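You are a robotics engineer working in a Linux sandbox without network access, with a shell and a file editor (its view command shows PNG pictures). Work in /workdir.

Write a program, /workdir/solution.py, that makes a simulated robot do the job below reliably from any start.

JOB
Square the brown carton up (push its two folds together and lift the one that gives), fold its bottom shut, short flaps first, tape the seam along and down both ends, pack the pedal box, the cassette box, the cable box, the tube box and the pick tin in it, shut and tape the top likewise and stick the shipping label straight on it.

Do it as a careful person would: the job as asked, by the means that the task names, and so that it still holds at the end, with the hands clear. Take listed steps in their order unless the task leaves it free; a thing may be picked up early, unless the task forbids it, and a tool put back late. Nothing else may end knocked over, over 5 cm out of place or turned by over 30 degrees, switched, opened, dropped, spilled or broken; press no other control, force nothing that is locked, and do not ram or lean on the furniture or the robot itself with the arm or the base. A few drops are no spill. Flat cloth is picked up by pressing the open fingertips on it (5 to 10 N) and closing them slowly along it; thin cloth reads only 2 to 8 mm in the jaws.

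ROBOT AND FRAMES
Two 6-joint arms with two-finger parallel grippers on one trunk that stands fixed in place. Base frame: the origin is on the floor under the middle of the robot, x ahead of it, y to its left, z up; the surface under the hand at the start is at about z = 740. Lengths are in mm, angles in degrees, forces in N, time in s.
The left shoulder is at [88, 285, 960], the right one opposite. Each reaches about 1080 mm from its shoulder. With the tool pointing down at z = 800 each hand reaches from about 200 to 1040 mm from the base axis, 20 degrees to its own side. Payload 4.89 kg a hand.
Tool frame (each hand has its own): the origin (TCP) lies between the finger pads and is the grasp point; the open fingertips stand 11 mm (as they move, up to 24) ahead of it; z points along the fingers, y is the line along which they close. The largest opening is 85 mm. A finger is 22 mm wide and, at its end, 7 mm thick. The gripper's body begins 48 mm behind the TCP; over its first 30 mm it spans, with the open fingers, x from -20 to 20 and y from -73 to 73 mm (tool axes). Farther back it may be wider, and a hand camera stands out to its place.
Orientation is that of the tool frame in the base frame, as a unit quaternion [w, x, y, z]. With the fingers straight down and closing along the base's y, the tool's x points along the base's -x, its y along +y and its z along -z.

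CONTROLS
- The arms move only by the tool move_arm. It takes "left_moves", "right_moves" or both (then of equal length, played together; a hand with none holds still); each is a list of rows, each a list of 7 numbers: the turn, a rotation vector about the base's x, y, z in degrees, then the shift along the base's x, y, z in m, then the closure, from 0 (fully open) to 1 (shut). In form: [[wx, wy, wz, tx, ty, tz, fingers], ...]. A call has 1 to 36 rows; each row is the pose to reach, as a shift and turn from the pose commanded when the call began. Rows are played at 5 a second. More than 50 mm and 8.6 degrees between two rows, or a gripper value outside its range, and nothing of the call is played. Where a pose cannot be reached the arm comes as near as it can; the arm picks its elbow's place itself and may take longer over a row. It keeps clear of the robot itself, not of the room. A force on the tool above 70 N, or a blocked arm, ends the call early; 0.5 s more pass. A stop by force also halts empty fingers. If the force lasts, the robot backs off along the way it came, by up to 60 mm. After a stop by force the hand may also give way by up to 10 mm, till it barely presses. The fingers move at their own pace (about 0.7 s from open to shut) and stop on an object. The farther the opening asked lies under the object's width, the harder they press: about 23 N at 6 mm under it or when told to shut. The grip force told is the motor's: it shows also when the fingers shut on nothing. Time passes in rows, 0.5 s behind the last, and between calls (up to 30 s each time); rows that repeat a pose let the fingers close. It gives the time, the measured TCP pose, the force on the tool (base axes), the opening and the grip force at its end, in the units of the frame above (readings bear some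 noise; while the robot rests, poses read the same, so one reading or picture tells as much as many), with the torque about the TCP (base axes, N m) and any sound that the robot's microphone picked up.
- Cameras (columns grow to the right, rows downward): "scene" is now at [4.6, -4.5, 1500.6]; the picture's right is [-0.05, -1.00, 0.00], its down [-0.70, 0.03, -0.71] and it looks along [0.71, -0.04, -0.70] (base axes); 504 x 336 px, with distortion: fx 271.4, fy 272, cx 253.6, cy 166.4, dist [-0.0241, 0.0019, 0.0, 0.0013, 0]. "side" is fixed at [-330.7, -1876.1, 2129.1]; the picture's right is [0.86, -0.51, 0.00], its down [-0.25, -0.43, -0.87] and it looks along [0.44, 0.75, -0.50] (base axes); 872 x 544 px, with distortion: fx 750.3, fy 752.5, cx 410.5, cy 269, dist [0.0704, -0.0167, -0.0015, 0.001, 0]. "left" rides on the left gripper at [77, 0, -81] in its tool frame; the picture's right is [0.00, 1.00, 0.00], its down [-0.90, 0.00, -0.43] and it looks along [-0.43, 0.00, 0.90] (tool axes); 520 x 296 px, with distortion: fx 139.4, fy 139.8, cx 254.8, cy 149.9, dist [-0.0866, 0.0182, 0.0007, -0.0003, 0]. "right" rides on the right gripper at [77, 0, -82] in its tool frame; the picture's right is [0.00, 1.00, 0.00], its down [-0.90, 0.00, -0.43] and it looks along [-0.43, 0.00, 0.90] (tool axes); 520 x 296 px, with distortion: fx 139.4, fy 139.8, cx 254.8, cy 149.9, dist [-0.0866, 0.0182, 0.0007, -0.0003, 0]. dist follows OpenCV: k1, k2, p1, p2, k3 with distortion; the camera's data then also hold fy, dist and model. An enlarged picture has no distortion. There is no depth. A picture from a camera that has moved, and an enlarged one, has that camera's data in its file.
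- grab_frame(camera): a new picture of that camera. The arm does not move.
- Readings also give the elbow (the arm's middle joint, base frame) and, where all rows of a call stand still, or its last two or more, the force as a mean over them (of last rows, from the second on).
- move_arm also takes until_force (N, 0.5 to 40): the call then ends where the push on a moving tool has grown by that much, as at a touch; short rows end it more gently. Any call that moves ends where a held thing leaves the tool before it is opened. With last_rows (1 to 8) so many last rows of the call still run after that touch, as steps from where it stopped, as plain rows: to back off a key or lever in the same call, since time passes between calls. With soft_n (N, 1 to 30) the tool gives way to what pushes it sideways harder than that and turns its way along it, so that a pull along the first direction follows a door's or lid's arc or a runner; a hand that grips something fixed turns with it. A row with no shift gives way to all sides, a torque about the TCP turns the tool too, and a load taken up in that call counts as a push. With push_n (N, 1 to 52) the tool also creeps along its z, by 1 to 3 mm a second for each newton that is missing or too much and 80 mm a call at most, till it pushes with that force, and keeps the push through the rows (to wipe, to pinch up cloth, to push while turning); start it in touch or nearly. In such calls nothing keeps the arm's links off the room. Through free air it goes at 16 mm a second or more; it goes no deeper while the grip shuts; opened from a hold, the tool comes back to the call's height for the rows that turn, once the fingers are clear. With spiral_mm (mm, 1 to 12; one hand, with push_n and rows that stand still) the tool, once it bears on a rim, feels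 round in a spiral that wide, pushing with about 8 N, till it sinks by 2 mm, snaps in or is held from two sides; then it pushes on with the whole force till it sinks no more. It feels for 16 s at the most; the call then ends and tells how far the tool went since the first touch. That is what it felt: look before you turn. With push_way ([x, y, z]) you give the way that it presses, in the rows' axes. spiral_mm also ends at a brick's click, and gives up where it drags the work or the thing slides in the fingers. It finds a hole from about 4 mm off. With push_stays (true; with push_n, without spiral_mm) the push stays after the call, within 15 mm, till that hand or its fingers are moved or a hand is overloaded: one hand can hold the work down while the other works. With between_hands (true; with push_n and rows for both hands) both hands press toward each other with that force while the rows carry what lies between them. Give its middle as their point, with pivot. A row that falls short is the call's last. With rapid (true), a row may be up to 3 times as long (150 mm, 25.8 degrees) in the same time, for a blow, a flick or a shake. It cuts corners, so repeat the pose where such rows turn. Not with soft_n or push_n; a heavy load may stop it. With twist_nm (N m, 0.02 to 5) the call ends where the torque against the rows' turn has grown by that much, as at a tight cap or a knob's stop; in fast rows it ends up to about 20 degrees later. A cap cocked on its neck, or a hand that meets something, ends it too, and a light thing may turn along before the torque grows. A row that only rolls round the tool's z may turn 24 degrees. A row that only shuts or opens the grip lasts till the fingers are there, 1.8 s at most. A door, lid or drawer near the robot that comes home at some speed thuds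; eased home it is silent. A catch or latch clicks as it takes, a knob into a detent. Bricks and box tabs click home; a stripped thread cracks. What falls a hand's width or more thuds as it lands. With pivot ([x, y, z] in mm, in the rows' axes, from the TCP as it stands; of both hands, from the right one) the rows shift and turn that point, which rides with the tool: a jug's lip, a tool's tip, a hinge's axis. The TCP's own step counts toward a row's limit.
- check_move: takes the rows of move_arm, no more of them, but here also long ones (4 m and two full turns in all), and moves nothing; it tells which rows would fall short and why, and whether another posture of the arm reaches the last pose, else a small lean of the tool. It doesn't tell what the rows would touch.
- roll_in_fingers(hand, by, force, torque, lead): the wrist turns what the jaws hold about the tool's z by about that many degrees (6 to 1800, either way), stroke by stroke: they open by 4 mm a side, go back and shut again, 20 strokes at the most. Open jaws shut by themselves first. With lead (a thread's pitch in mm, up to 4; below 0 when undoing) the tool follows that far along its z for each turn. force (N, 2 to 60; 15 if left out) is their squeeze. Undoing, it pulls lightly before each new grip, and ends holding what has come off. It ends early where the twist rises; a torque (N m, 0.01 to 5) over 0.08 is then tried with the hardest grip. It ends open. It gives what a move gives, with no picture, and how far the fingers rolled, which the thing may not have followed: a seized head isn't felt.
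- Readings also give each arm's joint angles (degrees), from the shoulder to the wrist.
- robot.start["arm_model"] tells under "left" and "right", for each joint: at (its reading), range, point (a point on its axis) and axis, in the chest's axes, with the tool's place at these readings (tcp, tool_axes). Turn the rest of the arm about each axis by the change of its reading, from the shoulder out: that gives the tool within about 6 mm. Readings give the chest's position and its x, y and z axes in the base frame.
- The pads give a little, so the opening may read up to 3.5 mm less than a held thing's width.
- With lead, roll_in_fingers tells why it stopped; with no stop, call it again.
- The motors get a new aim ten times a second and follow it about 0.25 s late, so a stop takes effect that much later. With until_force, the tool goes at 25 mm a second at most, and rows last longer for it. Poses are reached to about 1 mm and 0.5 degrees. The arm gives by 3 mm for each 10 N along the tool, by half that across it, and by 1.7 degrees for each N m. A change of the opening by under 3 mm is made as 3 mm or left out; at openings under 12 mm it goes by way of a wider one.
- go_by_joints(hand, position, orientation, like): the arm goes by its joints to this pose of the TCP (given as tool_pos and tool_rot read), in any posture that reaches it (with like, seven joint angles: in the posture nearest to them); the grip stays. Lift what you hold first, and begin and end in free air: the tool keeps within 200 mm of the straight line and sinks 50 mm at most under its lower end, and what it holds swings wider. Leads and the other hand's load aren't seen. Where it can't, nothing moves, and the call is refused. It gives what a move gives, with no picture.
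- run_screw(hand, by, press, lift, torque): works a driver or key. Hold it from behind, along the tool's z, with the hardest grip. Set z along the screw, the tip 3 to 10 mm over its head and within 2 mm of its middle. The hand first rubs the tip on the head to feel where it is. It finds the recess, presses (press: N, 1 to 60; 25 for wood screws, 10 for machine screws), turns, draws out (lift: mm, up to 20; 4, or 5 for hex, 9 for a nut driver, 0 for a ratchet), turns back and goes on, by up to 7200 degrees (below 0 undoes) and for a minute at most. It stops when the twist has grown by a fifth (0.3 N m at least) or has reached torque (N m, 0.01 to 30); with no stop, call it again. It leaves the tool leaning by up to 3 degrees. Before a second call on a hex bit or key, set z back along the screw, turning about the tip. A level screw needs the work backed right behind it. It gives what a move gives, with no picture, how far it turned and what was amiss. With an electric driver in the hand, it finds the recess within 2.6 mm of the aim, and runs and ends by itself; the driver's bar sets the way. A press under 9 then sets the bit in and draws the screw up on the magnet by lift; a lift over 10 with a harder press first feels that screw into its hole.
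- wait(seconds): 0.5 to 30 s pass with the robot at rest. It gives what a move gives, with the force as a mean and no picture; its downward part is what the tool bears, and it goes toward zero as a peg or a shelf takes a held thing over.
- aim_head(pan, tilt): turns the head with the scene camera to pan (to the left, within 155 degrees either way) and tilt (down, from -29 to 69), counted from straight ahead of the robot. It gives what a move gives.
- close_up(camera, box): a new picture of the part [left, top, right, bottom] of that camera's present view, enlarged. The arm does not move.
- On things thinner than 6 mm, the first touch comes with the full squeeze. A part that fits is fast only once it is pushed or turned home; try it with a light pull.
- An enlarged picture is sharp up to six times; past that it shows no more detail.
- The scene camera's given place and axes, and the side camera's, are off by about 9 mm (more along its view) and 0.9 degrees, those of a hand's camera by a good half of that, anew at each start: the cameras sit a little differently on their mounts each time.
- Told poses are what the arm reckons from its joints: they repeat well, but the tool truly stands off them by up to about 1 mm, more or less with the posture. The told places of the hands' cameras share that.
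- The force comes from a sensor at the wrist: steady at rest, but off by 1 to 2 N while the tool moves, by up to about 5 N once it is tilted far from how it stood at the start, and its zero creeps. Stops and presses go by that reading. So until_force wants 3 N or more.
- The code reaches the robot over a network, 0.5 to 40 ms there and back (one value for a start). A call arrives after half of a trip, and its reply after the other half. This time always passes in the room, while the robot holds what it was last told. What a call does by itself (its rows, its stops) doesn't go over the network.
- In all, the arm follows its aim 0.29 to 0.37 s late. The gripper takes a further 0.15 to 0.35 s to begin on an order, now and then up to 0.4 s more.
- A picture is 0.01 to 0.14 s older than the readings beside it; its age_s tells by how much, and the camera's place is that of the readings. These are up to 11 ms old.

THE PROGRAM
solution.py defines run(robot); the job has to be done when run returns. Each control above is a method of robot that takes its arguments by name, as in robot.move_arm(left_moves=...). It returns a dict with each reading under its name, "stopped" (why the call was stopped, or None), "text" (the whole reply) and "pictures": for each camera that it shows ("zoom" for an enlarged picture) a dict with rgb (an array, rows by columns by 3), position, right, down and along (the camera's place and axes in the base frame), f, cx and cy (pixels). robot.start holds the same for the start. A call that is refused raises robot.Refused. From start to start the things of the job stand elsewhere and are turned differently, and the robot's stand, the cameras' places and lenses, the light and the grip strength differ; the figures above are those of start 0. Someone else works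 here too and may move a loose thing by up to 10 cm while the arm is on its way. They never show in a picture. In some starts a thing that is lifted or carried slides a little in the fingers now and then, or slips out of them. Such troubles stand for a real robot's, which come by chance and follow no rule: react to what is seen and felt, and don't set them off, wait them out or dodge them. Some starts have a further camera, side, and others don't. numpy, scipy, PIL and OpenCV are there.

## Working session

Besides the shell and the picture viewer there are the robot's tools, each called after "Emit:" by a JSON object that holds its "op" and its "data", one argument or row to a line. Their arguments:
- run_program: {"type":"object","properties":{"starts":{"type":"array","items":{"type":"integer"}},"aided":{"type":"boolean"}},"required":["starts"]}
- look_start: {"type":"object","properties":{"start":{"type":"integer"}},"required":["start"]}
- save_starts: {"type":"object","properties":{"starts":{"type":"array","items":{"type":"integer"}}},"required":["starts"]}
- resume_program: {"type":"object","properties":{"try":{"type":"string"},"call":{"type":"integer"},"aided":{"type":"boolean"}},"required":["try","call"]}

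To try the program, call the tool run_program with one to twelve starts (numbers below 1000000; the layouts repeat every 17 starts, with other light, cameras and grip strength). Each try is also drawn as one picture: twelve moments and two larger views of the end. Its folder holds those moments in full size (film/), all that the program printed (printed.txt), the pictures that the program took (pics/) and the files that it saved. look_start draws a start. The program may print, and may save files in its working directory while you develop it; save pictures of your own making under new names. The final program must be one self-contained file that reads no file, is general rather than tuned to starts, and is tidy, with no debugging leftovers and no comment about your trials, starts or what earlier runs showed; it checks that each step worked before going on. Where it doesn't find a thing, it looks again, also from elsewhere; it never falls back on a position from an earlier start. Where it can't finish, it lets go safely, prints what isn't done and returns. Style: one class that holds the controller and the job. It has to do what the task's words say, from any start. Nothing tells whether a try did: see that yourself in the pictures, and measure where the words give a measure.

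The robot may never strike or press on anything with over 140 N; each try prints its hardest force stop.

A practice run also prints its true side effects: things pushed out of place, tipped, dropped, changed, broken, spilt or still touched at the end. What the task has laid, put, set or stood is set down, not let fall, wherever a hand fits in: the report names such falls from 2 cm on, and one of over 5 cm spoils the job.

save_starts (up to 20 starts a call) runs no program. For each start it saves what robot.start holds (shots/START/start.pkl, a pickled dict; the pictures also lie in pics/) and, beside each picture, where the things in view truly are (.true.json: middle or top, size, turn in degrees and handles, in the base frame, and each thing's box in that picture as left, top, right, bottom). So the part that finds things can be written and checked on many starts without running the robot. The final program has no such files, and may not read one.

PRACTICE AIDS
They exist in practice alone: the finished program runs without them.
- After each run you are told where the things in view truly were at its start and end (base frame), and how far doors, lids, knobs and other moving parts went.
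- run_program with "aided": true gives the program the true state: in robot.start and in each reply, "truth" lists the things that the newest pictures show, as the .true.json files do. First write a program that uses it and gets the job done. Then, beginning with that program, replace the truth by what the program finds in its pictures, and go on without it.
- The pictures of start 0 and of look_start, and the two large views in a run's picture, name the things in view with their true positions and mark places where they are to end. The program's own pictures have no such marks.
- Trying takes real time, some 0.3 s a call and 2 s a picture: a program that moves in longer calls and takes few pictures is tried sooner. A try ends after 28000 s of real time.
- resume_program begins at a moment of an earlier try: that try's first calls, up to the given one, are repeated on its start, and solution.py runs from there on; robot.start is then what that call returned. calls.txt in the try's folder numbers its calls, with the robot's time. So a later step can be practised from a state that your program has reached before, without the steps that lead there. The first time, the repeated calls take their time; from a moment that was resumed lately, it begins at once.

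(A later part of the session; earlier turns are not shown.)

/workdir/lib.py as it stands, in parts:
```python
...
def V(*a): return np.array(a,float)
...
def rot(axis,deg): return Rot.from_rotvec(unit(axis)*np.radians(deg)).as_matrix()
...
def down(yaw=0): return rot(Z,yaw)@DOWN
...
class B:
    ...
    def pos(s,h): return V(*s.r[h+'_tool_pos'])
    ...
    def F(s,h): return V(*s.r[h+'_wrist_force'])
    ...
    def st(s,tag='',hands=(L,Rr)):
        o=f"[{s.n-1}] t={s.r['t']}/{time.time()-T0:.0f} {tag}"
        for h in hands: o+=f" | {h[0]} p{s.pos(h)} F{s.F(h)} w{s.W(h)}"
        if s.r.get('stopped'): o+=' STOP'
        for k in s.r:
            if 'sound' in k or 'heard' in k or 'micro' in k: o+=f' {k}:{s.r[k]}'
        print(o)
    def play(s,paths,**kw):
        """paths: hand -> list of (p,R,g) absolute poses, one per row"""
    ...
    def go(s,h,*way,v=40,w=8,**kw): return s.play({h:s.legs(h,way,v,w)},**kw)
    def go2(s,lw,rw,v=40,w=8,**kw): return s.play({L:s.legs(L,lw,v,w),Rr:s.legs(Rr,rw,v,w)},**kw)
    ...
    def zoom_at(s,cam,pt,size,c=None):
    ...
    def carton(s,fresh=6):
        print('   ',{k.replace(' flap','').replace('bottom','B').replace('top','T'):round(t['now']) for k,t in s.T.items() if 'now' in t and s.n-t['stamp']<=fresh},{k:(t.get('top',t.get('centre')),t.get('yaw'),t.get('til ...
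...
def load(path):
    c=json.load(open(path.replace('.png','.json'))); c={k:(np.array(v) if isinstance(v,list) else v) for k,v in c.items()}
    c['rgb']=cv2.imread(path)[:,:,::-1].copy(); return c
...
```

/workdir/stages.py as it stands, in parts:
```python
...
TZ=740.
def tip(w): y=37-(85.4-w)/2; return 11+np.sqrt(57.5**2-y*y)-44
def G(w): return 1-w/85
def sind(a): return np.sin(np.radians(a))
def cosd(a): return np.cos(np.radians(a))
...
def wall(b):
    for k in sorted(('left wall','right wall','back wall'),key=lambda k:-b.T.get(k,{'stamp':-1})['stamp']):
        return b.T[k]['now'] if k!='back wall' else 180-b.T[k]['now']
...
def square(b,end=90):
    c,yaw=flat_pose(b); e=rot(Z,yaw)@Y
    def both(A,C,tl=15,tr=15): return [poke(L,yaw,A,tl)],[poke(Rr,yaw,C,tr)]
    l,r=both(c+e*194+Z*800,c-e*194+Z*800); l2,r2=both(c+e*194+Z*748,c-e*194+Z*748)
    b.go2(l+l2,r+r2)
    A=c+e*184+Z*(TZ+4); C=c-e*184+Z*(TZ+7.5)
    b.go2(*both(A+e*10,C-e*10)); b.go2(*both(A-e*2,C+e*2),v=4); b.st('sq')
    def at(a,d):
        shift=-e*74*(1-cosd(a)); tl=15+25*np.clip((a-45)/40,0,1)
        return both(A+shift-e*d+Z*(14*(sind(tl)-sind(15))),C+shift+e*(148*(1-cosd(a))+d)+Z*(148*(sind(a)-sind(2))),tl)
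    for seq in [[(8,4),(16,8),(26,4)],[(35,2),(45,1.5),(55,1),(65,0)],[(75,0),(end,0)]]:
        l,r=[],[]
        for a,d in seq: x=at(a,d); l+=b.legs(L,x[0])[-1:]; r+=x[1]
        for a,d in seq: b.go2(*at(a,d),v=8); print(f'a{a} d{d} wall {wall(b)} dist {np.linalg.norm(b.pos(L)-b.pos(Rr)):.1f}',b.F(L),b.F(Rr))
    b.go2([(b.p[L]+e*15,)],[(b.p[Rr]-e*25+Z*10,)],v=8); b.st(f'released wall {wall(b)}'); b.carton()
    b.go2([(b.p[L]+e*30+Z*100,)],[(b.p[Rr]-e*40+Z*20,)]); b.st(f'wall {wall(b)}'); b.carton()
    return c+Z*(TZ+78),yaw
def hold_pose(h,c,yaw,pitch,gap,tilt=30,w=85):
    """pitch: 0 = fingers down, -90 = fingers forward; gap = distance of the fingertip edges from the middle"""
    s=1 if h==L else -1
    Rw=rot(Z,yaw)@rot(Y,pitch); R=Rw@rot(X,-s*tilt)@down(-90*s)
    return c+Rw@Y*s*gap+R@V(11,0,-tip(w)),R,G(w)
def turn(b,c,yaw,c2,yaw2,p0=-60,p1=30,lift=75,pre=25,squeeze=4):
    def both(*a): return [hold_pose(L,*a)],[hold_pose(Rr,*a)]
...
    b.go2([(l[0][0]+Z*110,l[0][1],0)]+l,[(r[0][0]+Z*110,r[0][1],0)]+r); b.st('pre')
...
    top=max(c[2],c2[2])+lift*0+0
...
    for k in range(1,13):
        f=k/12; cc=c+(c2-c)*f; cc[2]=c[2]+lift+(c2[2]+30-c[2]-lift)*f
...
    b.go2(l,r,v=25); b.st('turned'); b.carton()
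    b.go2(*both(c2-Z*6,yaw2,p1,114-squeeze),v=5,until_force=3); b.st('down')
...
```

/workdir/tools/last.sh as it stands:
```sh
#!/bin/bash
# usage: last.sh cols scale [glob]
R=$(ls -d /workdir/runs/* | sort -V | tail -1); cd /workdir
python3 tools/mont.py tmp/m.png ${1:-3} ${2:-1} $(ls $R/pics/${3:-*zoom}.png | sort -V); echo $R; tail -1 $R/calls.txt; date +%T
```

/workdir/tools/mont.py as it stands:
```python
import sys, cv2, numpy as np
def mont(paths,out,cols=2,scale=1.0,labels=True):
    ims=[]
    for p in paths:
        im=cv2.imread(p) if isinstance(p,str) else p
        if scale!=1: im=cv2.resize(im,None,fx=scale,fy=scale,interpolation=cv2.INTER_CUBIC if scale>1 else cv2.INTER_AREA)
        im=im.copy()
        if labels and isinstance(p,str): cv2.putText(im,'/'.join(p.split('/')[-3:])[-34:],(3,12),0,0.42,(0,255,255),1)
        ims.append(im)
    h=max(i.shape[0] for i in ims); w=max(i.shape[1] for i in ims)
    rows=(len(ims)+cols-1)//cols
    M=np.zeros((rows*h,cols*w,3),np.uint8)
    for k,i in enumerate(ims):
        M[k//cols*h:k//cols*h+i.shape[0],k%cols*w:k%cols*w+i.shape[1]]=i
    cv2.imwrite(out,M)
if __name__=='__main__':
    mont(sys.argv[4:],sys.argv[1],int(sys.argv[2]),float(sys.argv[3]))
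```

Emit:
{"op": "resume_program", "data": {
  "try": "009_start0",
  "call": 4,
  "aided": true
}}

```text
start 0: the program ran to its end; ended at 25 s after 15 calls; force stops 0; side effects: none; picture: runs/011_start0/film.png
truly, at the start (base frame, mm): pedal box middle [830.0, 388.0, 764.0], turned -84.0 degrees; brown carton inside top [718.0, 59.0, 818.0], turned -93.0 degrees; cassette box middle [740.0, 383.0, 780.0], turned -89.0 degrees; cable box middle [645.0, 387.0, 759.0], turned -83.0 degrees; tube box middle [807.0, 275.0, 762.0], turned 1.0 degrees; pick tin middle [667.0, 273.0, 755.0], turned 7.0 degrees; shipping label middle [735.0, -451.0, 815.0], turned -74.0 degrees; brown carton right bottom flap middle [670.0, -124.0, 744.0], turned to -0.0 degrees (shut 90.0, open 0.0); brown carton back bottom flap middle [667.0, -89.0, 751.0], turned to 0.0 degrees (shut 90.0, open 0.0); red tape gun middle [756.0, -267.0, 769.0], turned -5.0 degrees; brown carton back wall middle [756.0, -93.0, 751.0], turned to 178.0 degrees (shut 90.0, open 0.0); white order tray middle [738.0, 343.0, 746.0], turned -87.0 degrees; brown carton back top flap middle [845.0, -97.0, 751.0], turned to 0.0 degrees (shut 90.0, open 0.0); brown carton front bottom flap middle [674.0, 61.0, 742.0], turned to 0.0 degrees (shut 90.0, open 0.0); label feeder middle [738.0, -451.0, 777.0], turned -74.0 degrees; brown carton left bottom flap middle [680.0, 96.0, 748.0], turned to 0.0 degrees (shut 90.0, open 0.0)
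truly, at the end (base frame, mm): brown carton middle [670.0, 23.0, 742.0], turned -89.0 degrees; pedal box middle [830.0, 388.0, 764.0], turned -84.0 degrees; brown carton inside top [626.0, 22.0, 818.0], turned -89.0 degrees; cassette box middle [740.0, 383.0, 780.0], turned -89.0 degrees; cable box middle [645.0, 387.0, 759.0], turned -83.0 degrees; tube box middle [807.0, 275.0, 762.0], turned 1.0 degrees; pick tin middle [667.0, 273.0, 755.0], turned 7.0 degrees; shipping label middle [735.0, -451.0, 815.0], turned -74.0 degrees; brown carton left wall middle [669.0, 70.0, 784.0], turned to 31.3 degrees (shut 90.0, open 0.0); brown carton back wall middle [673.0, -105.0, 824.0], turned to 148.7 degrees (shut 90.0, open 0.0); brown carton left top flap middle [754.0, 72.0, 784.0], turned to 0.0 degrees (shut 90.0, open 0.0); brown carton left bottom flap middle [584.0, 68.0, 784.0], turned to 0.0 degrees (shut 90.0, open 0.0); brown carton right wall middle [674.0, -152.0, 781.0], turned to 31.3 degrees (shut 90.0, open 0.0); brown carton back top flap middle [762.0, -103.0, 823.0], turned to 0.0 degrees (shut 90.0, open 0.0); brown carton back bottom flap middle [584.0, -107.0, 823.0], turned to 0.0 degrees (shut 90.0, open 0.0); brown carton right top flap middle [759.0, -150.0, 781.0], turned to -0.0 degrees (shut 90.0, open 0.0)
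truly, parts that move: brown carton right bottom flap turns from 90 (shut) to 0 (open) degrees: -0 at the start, -0 to -0 on the way, -0 at the end; brown carton back bottom flap turns from 90 (shut) to 0 (open) degrees: 0 at the start, 0 to 0 on the way, 0 at the end; brown carton back wall turns from 90 (shut) to 0 (open) degrees: 178 at the start, 89.2 to 178 on the way, 148.7 at the end; brown carton back top flap turns from 90 (shut) to 0 (open) degrees: 0 at the start, 0 to 0 on the way, 0 at the end; brown carton front bottom flap turns from 90 (shut) to 0 (open) degrees: 0 at the start, 0 to 0.1 on the way, 0.1 at the end; brown carton left bottom flap turns from 90 (shut) to 0 (open) degrees: 0 at the start, 0 to 0 on the way, 0 at the end; brown carton left wall turns from 90 (shut) to 0 (open) degrees: 2 at the start, 2 to 90.9 on the way, 31.3 at the end; brown carton left top flap turns from 90 (shut) to 0 (open) degrees: 0 at the start, 0 to 0 on the way, 0 at the end
[3] t=11.3/21 sq | l p[668.2 190.9 765.2] F[0.6 2.4 0.3] w0.0 | r p[ 675.1 -200.8  768.7] F[ 0.7 -3.4  0.1] w0.0
a8 d4 wall 2.0 dist 390.4 [-0.1  8.1  0.1] [ 0.6 -8.9 -0.4]
a16 d8 wall 16.2 dist 385.4 [ 0.  16.4  0.1] [  0.  -16.2   1.8]
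a26 d4 wall 25.7 dist 381.8 [0.  7.3 0.2] [ 0.4 -7.   0.4]
a35 d2 wall 34.4 dist 375.5 [ 0.2  4.4 -0.8] [ 0.2 -5.1  0.7]
a45 d1.5 wall 44.1 dist 365.3 [ 0.   5.2 -0.5] [ 0.4 -5.9  1.5]
a55 d1 wall 54.2 dist 355.3 [ 0.2  4.2 -1.6] [ 0.3 -4.4  1.8]
a65 d0 wall 64.4 dist 342.1 [ 0.9  3.  -1.7] [ 0.5 -4.4  2.4]
a75 d0 wall 74.6 dist 326.7 [ 0.7  2.2 -1.6] [ 0.6 -3.2  3.5]
a90 d0 wall 90.9 dist 297.2 [ 0.9  2.7 -1.4] [ 0.8 -3.1  6. ]
[13] t=23.9/49 released wall 70.2 | l p[668.1 140.8 763.5] F[ 1.7 -0.6  1. ] w0.0 | r p[ 674.4 -153.1  921.8] F[ 0.5 -1.3  0.3] w0.0
    {'left wall': 70, 'back wall': 110, 'left B': 0, 'right B': 0, 'back B': 0, 'front B': 0, 'left T': 0, 'back T': 0} {'inside': ([625.0, 13.0, 825.0], -89.0, None)}
[14] t=25.3/52 wall 31.3 | l p[667.8 170.6 863.4] F[ 1.3 -2.1 -0.1] w0.0 | r p[ 675.  -192.9  941.9] F[ 0.2 -0.2 -0.1] w0.0
    {'left wall': 31, 'back wall': 149, 'left B': 0, 'right B': 0, 'back B': 0, 'front B': 0, 'left T': 0, 'back T': 0} {'inside': ([626.0, 22.0, 818.0], -89.0, None)}
```

```bash
cd /workdir; tools/last.sh 3 1; head -12 runs/011*/printed.txt
```

```text
/workdir/runs/011_start0
19 25.3 s close_up
03:11:40
[3] t=11.3/21 sq | l p[668.2 190.9 765.2] F[0.6 2.4 0.3] w0.0 | r p[ 675.1 -200.8  768.7] F[ 0.7 -3.4  0.1] w0.0
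a8 d4 wall 2.0 dist 390.4 [-0.1  8.1  0.1] [ 0.6 -8.9 -0.4]
a16 d8 wall 16.2 dist 385.4 [ 0.  16.4  0.1] [  0.  -16.2   1.8]
a26 d4 wall 25.7 dist 381.8 [0.  7.3 0.2] [ 0.4 -7.   0.4]
a35 d2 wall 34.4 dist 375.5 [ 0.2  4.4 -0.8] [ 0.2 -5.1  0.7]
a45 d1.5 wall 44.1 dist 365.3 [ 0.   5.2 -0.5] [ 0.4 -5.9  1.5]
a55 d1 wall 54.2 dist 355.3 [ 0.2  4.2 -1.6] [ 0.3 -4.4  1.8]
a65 d0 wall 64.4 dist 342.1 [ 0.9  3.  -1.7] [ 0.5 -4.4  2.4]
a75 d0 wall 74.6 dist 326.7 [ 0.7  2.2 -1.6] [ 0.6 -3.2  3.5]
a90 d0 wall 90.9 dist 297.2 [ 0.9  2.7 -1.4] [ 0.8 -3.1  6. ]
[13] t=23.9/49 released wall 70.2 | l p[668.1 140.8 763.5] F[ 1.7 -0.6  1. ] w0.0 | r p[ 674.4 -153.1  921.8] F[ 0.5 -1.3  0.3] w0.0
    {'left wall': 70, 'back wall': 110, 'left B': 0, 'right B': 0, 'back B': 0, 'front B': 0, 'left T': 0, 'back T': 0} {'inside': ([625.0, 13.0, 825.0], -89.0, None)}
```

View /workdir/tmp/m.png

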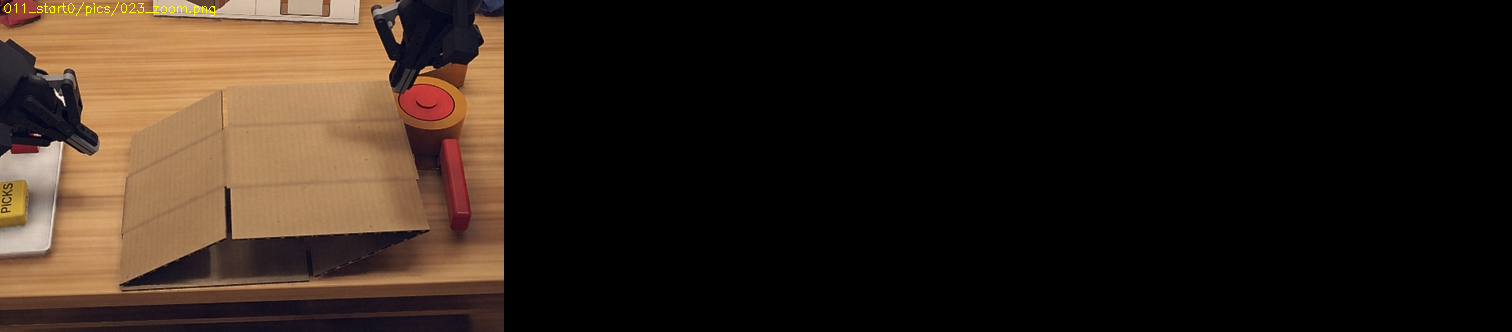

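```bash
cd /workdir
python3 - <<'E'
s=open('stages.py').read()
i=s.index("    for seq in [[(8,4)"); j=s.index('def hold_pose')
s=s[:i]+'''    for seq in [[(8,4),(16,8),(26,4)],[(35,2),(45,1.5),(55,1),(65,0),(75,0),(end,0)]]:
        l,r=[],[]
        for a,d in seq: x=at(a,d); l+=x[0]; r+=x[1]
        sync2(b,l,r,v=10); print(f'a{a} d{d} wall {wall(b)} dist {np.linalg.norm(b.pos(L)-b.pos(Rr)):.1f}',b.F(L),b.F(Rr))
    return c+Z*(TZ+78),yaw
def sync2(b,l,r,v=40,w=8,**kw):
    """way points of both hands, reached together"""
    out={L:[],Rr:[]}; cur={h:(b.p[h],b.R[h],b.g[h]) for h in out}
    for wl,wr in zip(l,r):
        nx={}
        for h,q in ((L,wl),(Rr,wr)):
            q=tuple(q)+(None,)*3; nx[h]=tuple(c if a is None else a for a,c in zip(q,cur[h]))
        d={h:Rot.from_matrix(nx[h][1]@cur[h][1].T).as_rotvec() for h in out}
        n=int(max(1,*[np.ceil(np.linalg.norm(nx[h][0]-cur[h][0])/v-1e-6) for h in out],*[np.ceil(np.degrees(np.linalg.norm(d[h]))/w-1e-6) for h in out]))
        for h in out:
            for k in range(1,n+1): out[h].append((cur[h][0]+(nx[h][0]-cur[h][0])*k/n,Rot.from_rotvec(d[h]*k/n).as_matrix()@cur[h][1],cur[h][2]+(nx[h][2]-cur[h][2])*k/n))
        cur=nx
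    return b.play(out,**kw)
def on_plane(mid,n,R,w):
    """pose with the middle of the fingertips over mid and their foremost corner on the plane through mid (n points into the plane)"""
    reach=max(np.dot(n,R@V(a,c,0)) for a in (-11,11) for c in (-w/2-7,w/2+7))
    return mid-n*reach-R@V(0,0,tip(w)),R,G(w)
def handover(b,c,yaw,p0=-60):
    Rz=rot(Z,yaw); e=Rz@Y
    hp=hold_pose(L,c,yaw,p0,114+12)
    b.go(L,(b.p[L]+e*15+Z*40,),(hp[0]+e*10+Z*10,hp[1]),hold_pose(L,c,yaw,p0,114+10),hold_pose(L,c,yaw,p0,115),v=20); b.st(f'left holds {wall(b)}')
    R0=b.R[Rr]; R1=hold_pose(Rr,c,yaw,0,0)[1]; d=Rot.from_matrix(R1@R0.T).as_rotvec()
    w=c-e*116; way=[on_plane(w+Z*73,e,R0,0),on_plane(w+Z*60,e,R0,0)]
    way+=[on_plane(w+Z*60,e,Rot.from_rotvec(d*k/12).as_matrix()@R0,0) for k in range(1,13)]
    up=Rz@rot(Y,p0)@X*np.sign(-p0)
    for k in range(1,9): way.append(on_plane(w+Z*60+(up*42-Z*60)*k/8,e,hold_pose(Rr,c,yaw,p0*k/8,0)[1],0))
    for k in range(1,7): way.append(on_plane(w+up*42*(1-k/6),e,hold_pose(Rr,c,yaw,p0,0)[1],85*k/6))
    b.go(Rr,*way,v=8,w=8.5); b.st(f'right holds {wall(b)}')
'''+s[j:]
i=s.index("def turn(")
s=s[:i]+'''def holds(c,yaw,pitch,gap,shear=0):
    Rw=rot(Z,yaw)@rot(Y,pitch); out=[]
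    for h,sg in ((L,1),(Rr,-1)):
        p,R,g=hold_pose(h,c,yaw,pitch,gap); out.append((p,R,g))
    return out
def turn(b,c,yaw,c2,yaw2,p0=-60,p1=30,lift=75,pre=25,squeeze=4,overfold=0):
    def both(*a): return [hold_pose(L,*a)],[hold_pose(Rr,*a)]
    if pre:
        l,r=both(c,yaw,p0,114+pre)
        b.go2([(l[0][0]+Z*110,l[0][1],0)]+l,[(r[0][0]+Z*110,r[0][1],0)]+r); b.st('pre')
    b.go2(*both(c,yaw,p0,114-squeeze),v=6); b.st(f'held wall {wall(b)}')
    l,r=both(c+Z*lift,yaw,p0,114-squeeze)
    for k in range(1,13):
        f=k/12; cc=c+(c2-c)*f; cc[2]=c[2]+lift+(c2[2]+20-c[2]-lift)*f
        a=both(cc,yaw+(yaw2-yaw)*f,p0+(p1-p0)*f,114-squeeze); l+=a[0]; r+=a[1]
    sync2(b,l,r,v=25); b.st('turned'); b.carton()
    if overfold:
        l,r=[],[]; Rz=rot(Z,yaw2)
        for a in list(np.linspace(0,overfold,6)[1:])+list(np.linspace(overfold,0,6)[1:]):
            d=Rz@V(110*sind(a),-110*(1-cosd(a)),0)
            l.append(hold_pose(L,cc+d,yaw2,p1,114-squeeze)); r.append(hold_pose(Rr,cc-d,yaw2,p1,114-squeeze))
        sync2(b,l[:5],r[:5],v=10); b.st(f'over {wall(b)}'); sync2(b,l[5:],r[5:],v=10); b.st(f'back {wall(b)}')
    b.go2(*both(c2-Z*10,yaw2,p1,114-squeeze),v=5,until_force=3); b.st('down')
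    cc=c2+Z*(b.pos(L)[2]-hold_pose(L,c2,yaw2,p1,114)[0][2]); print('set at',cc)
    b.go2(*both(cc,yaw2,p1,114+30),v=8); b.st('rel'); b.carton()
'''
open('stages.py','w').write(s)
E
cat > solution.py <<'E'
import sys; sys.path.insert(0,'/workdir')
from stages import *
def run(robot):
    b=B(robot); b.cams=pickle.load(open('/workdir/shots/0/start.pkl','rb'))['pictures']
    c,yaw=square(b)
    handover(b,c,yaw)
    b.zoom_at('scene',c,600)
    if wall(b)<60: return
    turn(b,c,yaw,V(700,0,TZ+127),0,pre=0,overfold=25)
    b.zoom_at('scene',V(700,0,860),600)
E
```

```text
(no output)
```

Emit:
{"op": "resume_program", "data": {
  "try": "009_start0",
  "call": 4,
  "aided": true
}}

```text
start 0: the program ran to its end; ended at 40 s after 15 calls; force stops 0; side effects: none; picture: runs/012_start0/film.png
truly, at the start (base frame, mm): pedal box middle [830.0, 388.0, 764.0], turned -84.0 degrees; brown carton inside top [718.0, 59.0, 818.0], turned -93.0 degrees; cassette box middle [740.0, 383.0, 780.0], turned -89.0 degrees; cable box middle [645.0, 387.0, 759.0], turned -83.0 degrees; tube box middle [807.0, 275.0, 762.0], turned 1.0 degrees; pick tin middle [667.0, 273.0, 755.0], turned 7.0 degrees; shipping label middle [735.0, -451.0, 815.0], turned -74.0 degrees; brown carton right bottom flap middle [670.0, -124.0, 744.0], turned to -0.0 degrees (shut 90.0, open 0.0); brown carton back bottom flap middle [667.0, -89.0, 751.0], turned to 0.0 degrees (shut 90.0, open 0.0); red tape gun middle [756.0, -267.0, 769.0], turned -5.0 degrees; brown carton back wall middle [756.0, -93.0, 751.0], turned to 178.0 degrees (shut 90.0, open 0.0); white order tray middle [738.0, 343.0, 746.0], turned -87.0 degrees; brown carton back top flap middle [845.0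, -97.0, 751.0], turned to 0.0 degrees (shut 90.0, open 0.0); brown carton front bottom flap middle [674.0, 61.0, 742.0], turned to 0.0 degrees (shut 90.0, open 0.0); label feeder middle [738.0, -451.0, 777.0], turned -74.0 degrees; brown carton left bottom flap middle [680.0, 96.0, 748.0], turned to 0.0 degrees (shut 90.0, open 0.0)
truly, at the end (base frame, mm): brown carton middle [620.0, 15.0, 866.0], turned -83.0 degrees; pedal box middle [830.0, 388.0, 764.0], turned -84.0 degrees; brown carton inside top [696.0, 24.0, 911.0], turned -83.0 degrees; cassette box middle [740.0, 383.0, 780.0], turned -89.0 degrees; cable box middle [645.0, 387.0, 759.0], turned -83.0 degrees; tube box middle [807.0, 275.0, 762.0], turned 1.0 degrees; pick tin middle [667.0, 273.0, 755.0], turned 7.0 degrees; shipping label middle [735.0, -451.0, 815.0], turned -74.0 degrees; brown carton right wall middle [708.0, -110.0, 866.0], turned to 72.7 degrees (shut 90.0, open 0.0); brown carton left wall middle [683.0, 112.0, 866.0], turned to 72.7 degrees (shut 90.0, open 0.0); brown carton right bottom flap middle [708.0, -110.0, 951.0], turned to -0.0 degrees (shut 90.0, open 0.0); brown carton left bottom flap middle [683.0, 112.0, 951.0], turned to 0.0 degrees (shut 90.0, open 0.0); brown carton right top flap middle [708.0, -110.0, 782.0], turned to 0.1 degrees (shut 90.0, open 0.0); brown carton left top flap middle [683.0, 112.0, 782.0], turned to 0.0 degrees (shut 90.0, open 0.0); brown carton back wall middle [771.0, -12.0, 866.0], turned to 107.3 degrees (shut 90.0, open 0.0); red tape gun middle [756.0, -267.0, 769.0], turned -5.0 degrees
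truly, parts that move: brown carton right bottom flap turns from 90 (shut) to 0 (open) degrees: -0 at the start, -0 to -0 on the way, -0 at the end; brown carton back bottom flap turns from 90 (shut) to 0 (open) degrees: 0 at the start, 0 to 0 on the way, 0 at the end; brown carton back wall turns from 90 (shut) to 0 (open) degrees: 178 at the start, 66.3 to 178 on the way, 107.3 at the end; brown carton back top flap turns from 90 (shut) to 0 (open) degrees: 0 at the start, 0 to 0 on the way, 0 at the end; brown carton front bottom flap turns from 90 (shut) to 0 (open) degrees: 0 at the start, 0 to 0.1 on the way, 0.1 at the end; brown carton left bottom flap turns from 90 (shut) to 0 (open) degrees: 0 at the start, 0 to 0 on the way, 0 at the end; brown carton left wall turns from 90 (shut) to 0 (open) degrees: 2 at the start, 2 to 113.7 on the way, 72.7 at the end; brown carton left top flap turns from 90 (shut) to 0 (open) degrees: 0 at the start, 0 to 0 on the way, 0 at the end
[3] t=11.2/16 sq | l p[667.8 190.6 765.2] F[0.6 2.2 0.1] w0.0 | r p[ 675.2 -201.   768.5] F[ 0.7 -3.3  0. ] w0.0
a26 d4 wall 25.9 dist 381.3 [ 0.3  7.9 -0.7] [ 1.  -8.3  1.5]
a90 d0 wall 90.5 dist 297.8 [ 0.7  2.7 -1.3] [ 0.9 -3.1  6.7]
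[6] t=22.0/35 left holds 89.6 | l p[664.9 124.5 820.1] F[ 2.3 -1.7 -0.9] w85.1 | r p[ 674.3 -128.7  915.2] F[ 1.1 -2.4  6.4] w0.0
[7] t=28.7/47 right holds 84.3 | l p[665.  125.4 819.9] F[ 1.4  1.2 -0.7] w85.1 | r p[ 666.  -136.8  823.1] F[ 0.  -2.8  0.9] w85.1
[9] t=29.8/50 held wall 88.4 | l p[665.4 123.1 819.9] F[ 1.7  7.  -2.2] w85.1 | r p[ 669.9 -133.   822. ] F[ -1.2 -10.    4.6] w85.6
[10] t=33.5/56 turned | l p[702.8 128.  890.6] F[0.4 6.5 0.8] w85.1 | r p[ 703.  -128.   890.5] F[ 2.2 -9.1  0.6] w85.6
    {'left wall': 88, 'back wall': 92, 'left B': 0, 'right B': 0, 'back B': 0, 'front B': 0, 'left T': 0, 'back T': 0, 'right wall': 88, 'right T': 0} {'inside': ([701.0, 0.0, 927.0], -90.0, None), 'brown carton': ([624.0, 2.0, 882.0], -90.0, 89)}
[11] t=35.1/59 over 113.7 | l p[749.6 118.  890.6] F[3.2 5.8 1.4] w85.6 | r p[ 655.8 -116.7  890. ] F[-0.6 -8.6  0.4] w85.1
[12] t=36.8/62 back 88.7 | l p[702.7 128.4 890.3] F[1.3 6.7 1.1] w85.6 | r p[ 703.  -127.8  889.9] F[ 1.2 -9.7  0.4] w85.1
[13] t=38.3/64 down | l p[703.2 129.5 879.1] F[1.  1.7 0.8] w85.1 | r p[ 703.2 -126.7  878.8] F[ 1.8 -4.7  0.1] w85.1 STOP
set at [700.    0.  875.5]
[14] t=39.9/67 rel | l p[701.7 158.4 879.4] F[ 1.3 -0.9  1.1] w85.1 | r p[ 701.5 -157.3  878.9] F[ 1.4 -1.5  1.4] w84.8
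    {'left wall': 73, 'back wall': 107, 'left B': 0, 'right B': 0, 'back B': 0, 'front B': 0, 'left T': 0, 'right wall': 73, 'right T': 0} {'inside': ([696.0, 24.0, 911.0], -83.0, None), 'brown carton': ([620.0, 15.0, 866.0], -83.0, 90)}
```

```bash
cd /workdir; tools/last.sh 3 1; head -6 runs/012*/printed.txt
```

```text
/workdir/runs/012_start0
19 39.9 s close_up
03:15:19
[3] t=11.2/16 sq | l p[667.8 190.6 765.2] F[0.6 2.2 0.1] w0.0 | r p[ 675.2 -201.   768.5] F[ 0.7 -3.3  0. ] w0.0
a26 d4 wall 25.9 dist 381.3 [ 0.3  7.9 -0.7] [ 1.  -8.3  1.5]
a90 d0 wall 90.5 dist 297.8 [ 0.7  2.7 -1.3] [ 0.9 -3.1  6.7]
[6] t=22.0/35 left holds 89.6 | l p[664.9 124.5 820.1] F[ 2.3 -1.7 -0.9] w85.1 | r p[ 674.3 -128.7  915.2] F[ 1.1 -2.4  6.4] w0.0
[7] t=28.7/47 right holds 84.3 | l p[665.  125.4 819.9] F[ 1.4  1.2 -0.7] w85.1 | r p[ 666.  -136.8  823.1] F[ 0.  -2.8  0.9] w85.1
[9] t=29.8/50 held wall 88.4 | l p[665.4 123.1 819.9] F[ 1.7  7.  -2.2] w85.1 | r p[ 669.9 -133.   822. ] F[ -1.2 -10.    4.6] w85.6
```

View /workdir/tmp/m.png

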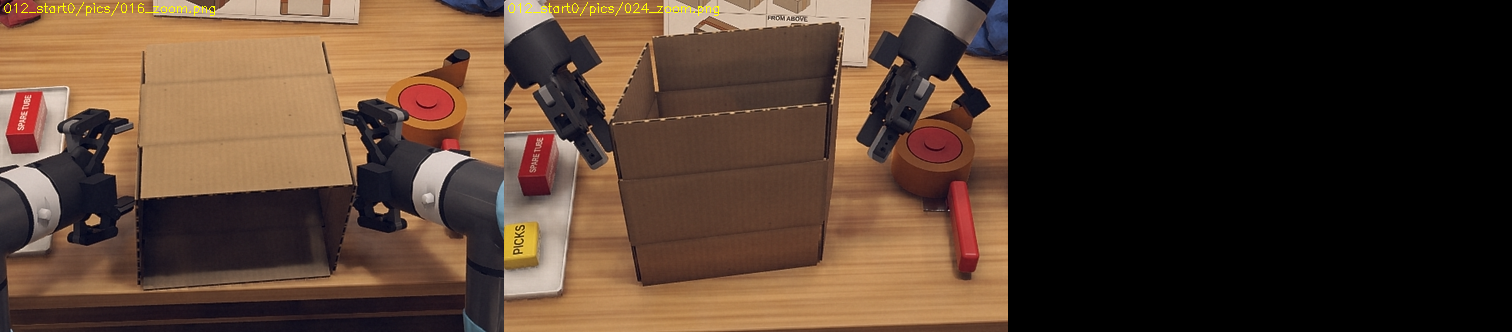

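```bash
cd /workdir
cat > solution.py <<'E'
import sys; sys.path.insert(0,'/workdir')
from stages import *
def run(robot):
    b=B(robot); b.cams=pickle.load(open('/workdir/shots/0/start.pkl','rb'))['pictures']
    b.g={L:0,Rr:0}
    cc=V(700,0,887); p1=30
    b.p[L]=hold_pose(L,cc,0,30,110)[0]; b.p[Rr]=hold_pose(Rr,cc,0,30,110)[0]
    l,r=[],[]
    for a in list(np.linspace(0,48,9)[1:])+list(np.linspace(48,0,9)[1:]):
        d=V(110*sind(a),-110*(1-cosd(a)),0)
        l.append(hold_pose(L,cc+d,0,p1,110)); r.append(hold_pose(Rr,cc-d,0,p1,110))
    sync2(b,l[:8],r[:8],v=12); b.st(f'over {wall(b)}'); sync2(b,l[8:],r[8:],v=12); b.st(f'back {wall(b)}'); b.carton()
    cc=V(700,0,870)
    sync2(b,[hold_pose(L,cc,0,30,110),hold_pose(L,cc,0,30,144)],[hold_pose(Rr,cc,0,30,110),hold_pose(Rr,cc,0,30,144)],v=6); b.st(f'rel {wall(b)}'); b.carton()
    t=b.T['inside']; c=V(*t['top'][:2],0); zh=913
    # short flaps
    def P(h,y,z):
        s=1 if h==L else -1; R=down(-90*s); return c+V(0,s*y,z)-R@V(-11,0,24),R,1
    b.go2([(b.p[L]+Y*20+Z*100,),P(L,135,1000),P(L,125,968)],[(b.p[Rr]-Y*20+Z*100,),P(Rr,135,1000),P(Rr,125,968)])
    def arc(a,r=55): return 110-r*sind(a)+4*cosd(a),zh+r*cosd(a)+4*sind(a)
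    b.go2([P(L,*arc(a)) for a in range(0,91,10)],[P(Rr,*arc(a)) for a in range(0,91,10)],v=12); b.st('90'); b.carton(1)
    b.go2([(b.p[L]+Z*80,)],[(b.p[Rr]+Z*80,)]); b.carton(1)
    b.zoom_at('scene',V(700,0,900),600)
E
```

```text
(no output)
```

Emit:
{"op": "resume_program", "data": {
  "try": "012_start0",
  "call": 14,
  "aided": true
}}

```text
start 0: the program ran to its end; ended at 47 s after 7 calls; force stops 0; side effects: none; picture: runs/013_start0/film.png
truly, at the start (base frame, mm): pedal box middle [830.0, 388.0, 764.0], turned -84.0 degrees; brown carton inside top [718.0, 59.0, 818.0], turned -93.0 degrees; cassette box middle [740.0, 383.0, 780.0], turned -89.0 degrees; cable box middle [645.0, 387.0, 759.0], turned -83.0 degrees; tube box middle [807.0, 275.0, 762.0], turned 1.0 degrees; pick tin middle [667.0, 273.0, 755.0], turned 7.0 degrees; shipping label middle [735.0, -451.0, 815.0], turned -74.0 degrees; brown carton right bottom flap middle [670.0, -124.0, 744.0], turned to -0.0 degrees (shut 90.0, open 0.0); brown carton back bottom flap middle [667.0, -89.0, 751.0], turned to 0.0 degrees (shut 90.0, open 0.0); red tape gun middle [756.0, -267.0, 769.0], turned -5.0 degrees; brown carton back wall middle [756.0, -93.0, 751.0], turned to 178.0 degrees (shut 90.0, open 0.0); white order tray middle [738.0, 343.0, 746.0], turned -87.0 degrees; brown carton back top flap middle [845.0, -97.0, 751.0], turned to 0.0 degrees (shut 90.0, open 0.0); brown carton front bottom flap middle [674.0, 61.0, 742.0], turned to 0.0 degrees (shut 90.0, open 0.0); label feeder middle [738.0, -451.0, 777.0], turned -74.0 degrees; brown carton left bottom flap middle [680.0, 96.0, 748.0], turned to 0.0 degrees (shut 90.0, open 0.0)
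truly, at the end (base frame, mm): brown carton middle [622.0, 1.0, 866.0], turned -91.0 degrees; pedal box middle [830.0, 388.0, 764.0], turned -84.0 degrees; brown carton inside top [699.0, -1.0, 911.0], turned -91.0 degrees; cassette box middle [740.0, 383.0, 780.0], turned -89.0 degrees; cable box middle [645.0, 387.0, 759.0], turned -83.0 degrees; tube box middle [807.0, 275.0, 762.0], turned 1.0 degrees; pick tin middle [667.0, 273.0, 755.0], turned 7.0 degrees; shipping label middle [735.0, -451.0, 815.0], turned -74.0 degrees; brown carton left bottom flap middle [702.0, 85.0, 942.0], turned to 41.7 degrees (shut 90.0, open 0.0); brown carton right bottom flap middle [697.0, -88.0, 942.0], turned to 42.0 degrees (shut 90.0, open 0.0); brown carton back bottom flap middle [776.0, -4.0, 955.0], turned to 0.0 degrees (shut 90.0, open 0.0); brown carton front bottom flap middle [623.0, 1.0, 955.0], turned to 0.1 degrees (shut 90.0, open 0.0); brown carton right wall middle [697.0, -113.0, 866.0], turned to 89.7 degrees (shut 90.0, open 0.0); brown carton left wall middle [702.0, 110.0, 866.0], turned to 89.7 degrees (shut 90.0, open 0.0); brown carton back wall middle [776.0, -4.0, 866.0], turned to 90.3 degrees (shut 90.0, open 0.0); brown carton right top flap middle [696.0, -113.0, 782.0], turned to 0.1 degrees (shut 90.0, open 0.0)
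truly, parts that move: brown carton right bottom flap turns from 90 (shut) to 0 (open) degrees: -0 at the start, -0 to 86.3 on the way, 42 at the end; brown carton back bottom flap turns from 90 (shut) to 0 (open) degrees: 0 at the start, 0 to 0 on the way, 0 at the end; brown carton back wall turns from 90 (shut) to 0 (open) degrees: 178 at the start, 45 to 178 on the way, 90.3 at the end; brown carton back top flap turns from 90 (shut) to 0 (open) degrees: 0 at the start, 0 to 0.1 on the way, 0.1 at the end; brown carton front bottom flap turns from 90 (shut) to 0 (open) degrees: 0 at the start, 0 to 0.1 on the way, 0.1 at the end; brown carton left bottom flap turns from 90 (shut) to 0 (open) degrees: 0 at the start, 0 to 86 on the way, 41.7 at the end; brown carton left wall turns from 90 (shut) to 0 (open) degrees: 2 at the start, 2 to 135 on the way, 89.7 at the end; brown carton left top flap turns from 90 (shut) to 0 (open) degrees: 0 at the start, 0 to 0 on the way, 0 at the end
[1] t=35.7/53 over 135.0 | l p[784.4  90.3 891. ] F[2.9 1.8 1.4] w86.4 | r p[620.1 -89.4 889.2] F[ 0.1 -4.5  0.1] w84.8
[2] t=38.0/56 back 90.2 | l p[702.4 128.3 889.7] F[1.8 9.  0.2] w85.1 | r p[ 702.8 -128.6  890.4] F[  0.7 -11.3   1.2] w85.6
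    {'left wall': 90, 'right B': 0, 'left B': 0, 'left T': 0, 'back wall': 90, 'back B': 0, 'front B': 0, 'back T': 0} {'inside': ([698.0, -3.0, 922.0], -93.0, None)}
[3] t=40.5/58 rel 90.2 | l p[702.3 159.2 873.1] F[ 1.2 -0.8  0.9] w85.1 | r p[ 702.5 -159.2  873.3] F[ 1.5 -1.3  1.3] w84.8
    {'left wall': 90, 'right B': 0, 'left B': 0, 'left T': 0, 'back wall': 90, 'back B': 0, 'front B': 0, 'back T': 0} {'inside': ([699.0, -1.0, 911.0], -91.0, None)}
[5] t=45.8/64 90 | l p[699.1  65.1 942.6] F[0.  1.4 3.6] w0.0 | r p[699.8 -67.2 942.4] F[ 0.  -1.5  3.3] w0.0
    {'left wall': 90, 'right B': 86, 'left B': 86, 'left T': 0, 'back wall': 90, 'back B': 0, 'front B': 0, 'back T': 0} {'inside': ([699.0, -2.0, 911.0], -92.0, None)}
    {'left wall': 90, 'right B': 42, 'left B': 42, 'left T': 0, 'back wall': 90, 'back B': 0, 'front B': 0, 'back T': 0} {'inside': ([699.0, -1.0, 911.0], -91.0, None)}
```

```bash
cd /workdir; tools/last.sh 3 1; head -4 runs/013*/printed.txt
```

```text
/workdir/runs/013_start0
21 46.9 s close_up
03:17:52
[1] t=35.7/53 over 135.0 | l p[784.4  90.3 891. ] F[2.9 1.8 1.4] w86.4 | r p[620.1 -89.4 889.2] F[ 0.1 -4.5  0.1] w84.8
[2] t=38.0/56 back 90.2 | l p[702.4 128.3 889.7] F[1.8 9.  0.2] w85.1 | r p[ 702.8 -128.6  890.4] F[  0.7 -11.3   1.2] w85.6
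    {'left wall': 90, 'right B': 0, 'left B': 0, 'left T': 0, 'back wall': 90, 'back B': 0, 'front B': 0, 'back T': 0} {'inside': ([698.0, -3.0, 922.0], -93.0, None)}
[3] t=40.5/58 rel 90.2 | l p[702.3 159.2 873.1] F[ 1.2 -0.8  0.9] w85.1 | r p[ 702.5 -159.2  873.3] F[ 1.5 -1.3  1.3] w84.8
```

View /workdir/tmp/m.png

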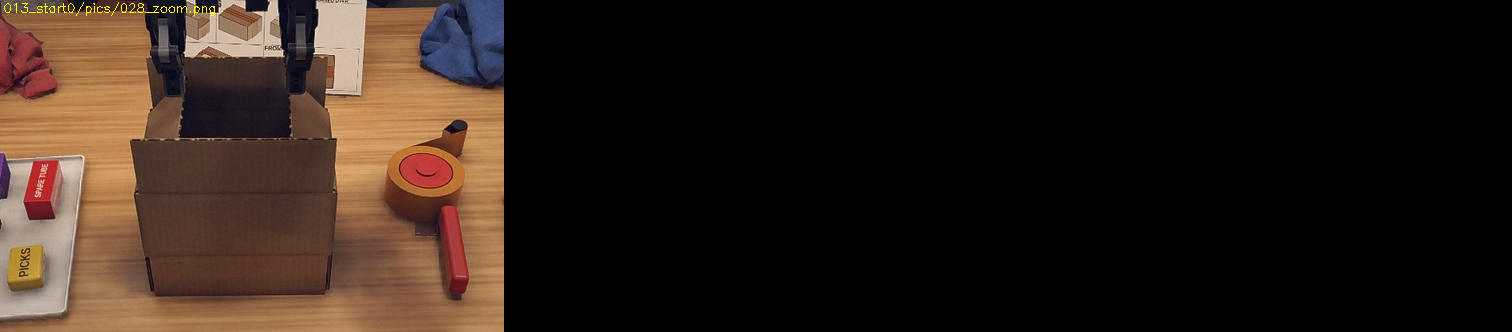

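```bash
cd /workdir
cat >> stages.py <<'E'
def edge_pose(edge,n,R,w=0):
    """pose whose fingertip corner foremost along n lies at the height and depth of edge (middle of the tips in the third direction)"""
    cs=[R@V(a,c,0) for a in (-11,11) for c in (-w/2-7,w/2+7)]
    return edge-n*max(np.dot(n,q) for q in cs)-R@V(0,0,tip(w)),R,G(w)
def flap_pose(hinge,inw,a,r,R,w=0,off=4):
    """fingertips on the outer face of a flap turned a degrees inward, r from its hinge"""
    along=inw*sind(a)+Z*cosd(a); n=inw*cosd(a)-Z*sind(a)
    return edge_pose(hinge+along*r-n*off,n,R,w)
E
cat > solution.py <<'E'
import sys; sys.path.insert(0,'/workdir')
from stages import *
def run(robot):
    b=B(robot); b.cams=pickle.load(open('/workdir/shots/0/start.pkl','rb'))['pictures']
    b.g={L:1,Rr:1}
    c=V(699,-1,917)
    RL=rot(X,-20)@down(-90); RR=rot(X,20)@down(90)
    def l(a,off=4): return flap_pose(c-X*74+Y*50,X,a,55,RL,0,off)
    def r(a,off=4): return flap_pose(c+X*74-Y*50,-X,a,55,RR,0,off)
    sync2(b,[(l(0,20)[0]+Z*50,RL),l(0,20)],[(r(0,20)[0]+Z*50,RR),r(0,20)])
    for a0 in (0,15,30,45,60,75):
        sync2(b,[l(a) for a in (a0+5,a0+10,a0+15)],[r(a) for a in (a0+5,a0+10,a0+15)],v=10); b.st(f'{a0+15}'); b.carton(1)
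        if max(abs(b.F(L)[0]),abs(b.F(Rr)[0]))>15: break
    b.zoom_at('scene',V(700,0,900),500)
E
```

```text
(no output)
```

Emit:
{"op": "resume_program", "data": {
  "try": "013_start0",
  "call": 20,
  "aided": true
}}

```text
start 0: the program ran to its end; ended at 50 s after 3 calls; force stops 0; side effects: wj carton back bottom is still touched; wj carton front bottom is still touched; picture: runs/014_start0/film.png
truly, at the start (base frame, mm): pedal box middle [830.0, 388.0, 764.0], turned -84.0 degrees; brown carton inside top [718.0, 59.0, 818.0], turned -93.0 degrees; cassette box middle [740.0, 383.0, 780.0], turned -89.0 degrees; cable box middle [645.0, 387.0, 759.0], turned -83.0 degrees; tube box middle [807.0, 275.0, 762.0], turned 1.0 degrees; pick tin middle [667.0, 273.0, 755.0], turned 7.0 degrees; shipping label middle [735.0, -451.0, 815.0], turned -74.0 degrees; brown carton right bottom flap middle [670.0, -124.0, 744.0], turned to -0.0 degrees (shut 90.0, open 0.0); brown carton back bottom flap middle [667.0, -89.0, 751.0], turned to 0.0 degrees (shut 90.0, open 0.0); red tape gun middle [756.0, -267.0, 769.0], turned -5.0 degrees; brown carton back wall middle [756.0, -93.0, 751.0], turned to 178.0 degrees (shut 90.0, open 0.0); white order tray middle [738.0, 343.0, 746.0], turned -87.0 degrees; brown carton back top flap middle [845.0, -97.0, 751.0], turned to 0.0 degrees (shut 90.0, open 0.0); brown carton front bottom flap middle [674.0, 61.0, 742.0], turned to 0.0 degrees (shut 90.0, open 0.0); label feeder middle [738.0, -451.0, 777.0], turned -74.0 degrees; brown carton left bottom flap middle [680.0, 96.0, 748.0], turned to 0.0 degrees (shut 90.0, open 0.0)
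truly, at the end (base frame, mm): brown carton middle [626.0, 9.0, 867.0], turned -100.0 degrees; pedal box middle [830.0, 388.0, 764.0], turned -84.0 degrees; brown carton inside top [701.0, -4.0, 912.0], turned -100.0 degrees; cassette box middle [740.0, 383.0, 780.0], turned -89.0 degrees; cable box middle [645.0, 387.0, 759.0], turned -83.0 degrees; tube box middle [807.0, 275.0, 762.0], turned 1.0 degrees; pick tin middle [667.0, 273.0, 755.0], turned 7.0 degrees; shipping label middle [735.0, -451.0, 815.0], turned -74.0 degrees; brown carton back bottom flap middle [774.0, -17.0, 957.0], turned to 3.5 degrees (shut 90.0, open 0.0); brown carton front bottom flap middle [627.0, 9.0, 956.0], turned to 3.5 degrees (shut 90.0, open 0.0); brown carton left bottom flap middle [716.0, 81.0, 942.0], turned to 41.7 degrees (shut 90.0, open 0.0); brown carton right bottom flap middle [686.0, -89.0, 943.0], turned to 42.1 degrees (shut 90.0, open 0.0); brown carton back wall middle [777.0, -17.0, 868.0], turned to 90.0 degrees (shut 90.0, open 0.0); brown carton left wall middle [721.0, 106.0, 867.0], turned to 89.9 degrees (shut 90.0, open 0.0); brown carton right wall middle [682.0, -114.0, 868.0], turned to 90.0 degrees (shut 90.0, open 0.0); brown carton back top flap middle [778.0, -18.0, 779.0], turned to 0.1 degrees (shut 90.0, open 0.0)
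truly, parts that move: brown carton right bottom flap turns from 90 (shut) to 0 (open) degrees: -0 at the start, -0 to 86.3 on the way, 42.1 at the end; brown carton back bottom flap turns from 90 (shut) to 0 (open) degrees: 0 at the start, 0 to 3.5 on the way, 3.5 at the end; brown carton back wall turns from 90 (shut) to 0 (open) degrees: 178 at the start, 45 to 178 on the way, 90 at the end; brown carton back top flap turns from 90 (shut) to 0 (open) degrees: 0 at the start, 0 to 0.1 on the way, 0.1 at the end; brown carton front bottom flap turns from 90 (shut) to 0 (open) degrees: 0 at the start, 0 to 3.5 on the way, 3.5 at the end; brown carton left bottom flap turns from 90 (shut) to 0 (open) degrees: 0 at the start, 0 to 86 on the way, 41.7 at the end; brown carton left wall turns from 90 (shut) to 0 (open) degrees: 88.5 at the start, 88.5 to 135 on the way, 89.9 at the end; brown carton right wall turns from 90 (shut) to 0 (open) degrees: 88.5 at the start, 88.5 to 135 on the way, 90 at the end
[2] t=50.2/23 15 | l p[622.4  62.7 995.3] F[-23.1  18.    1.4] w0.0 | r p[777.7 -68.4 997.3] F[ 23.3 -19.3  -0.7] w0.0
    {'left B': 42, 'right B': 42, 'back B': 4, 'front B': 4, 'right wall': 90, 'left wall': 90, 'back wall': 90, 'back T': 0, 'front T': 0} {'brown carton': ([626.0, 9.0, 867.0], -100.0, 89), 'inside': ([701.0, -4.0, 912.0], -100.0, None)}
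```

```bash
cd /workdir; tools/last.sh 3 1; head -2 runs/014*/printed.txt
```

```text
/workdir/runs/014_start0
23 50.2 s close_up
03:19:36
[2] t=50.2/23 15 | l p[622.4  62.7 995.3] F[-23.1  18.    1.4] w0.0 | r p[777.7 -68.4 997.3] F[ 23.3 -19.3  -0.7] w0.0
    {'left B': 42, 'right B': 42, 'back B': 4, 'front B': 4, 'right wall': 90, 'left wall': 90, 'back wall': 90, 'back T': 0, 'front T': 0} {'brown carton': ([626.0, 9.0, 867.0], -100.0, 89), 'inside': ([701.0, -4.0, 912.0], -100.0, None)}
```

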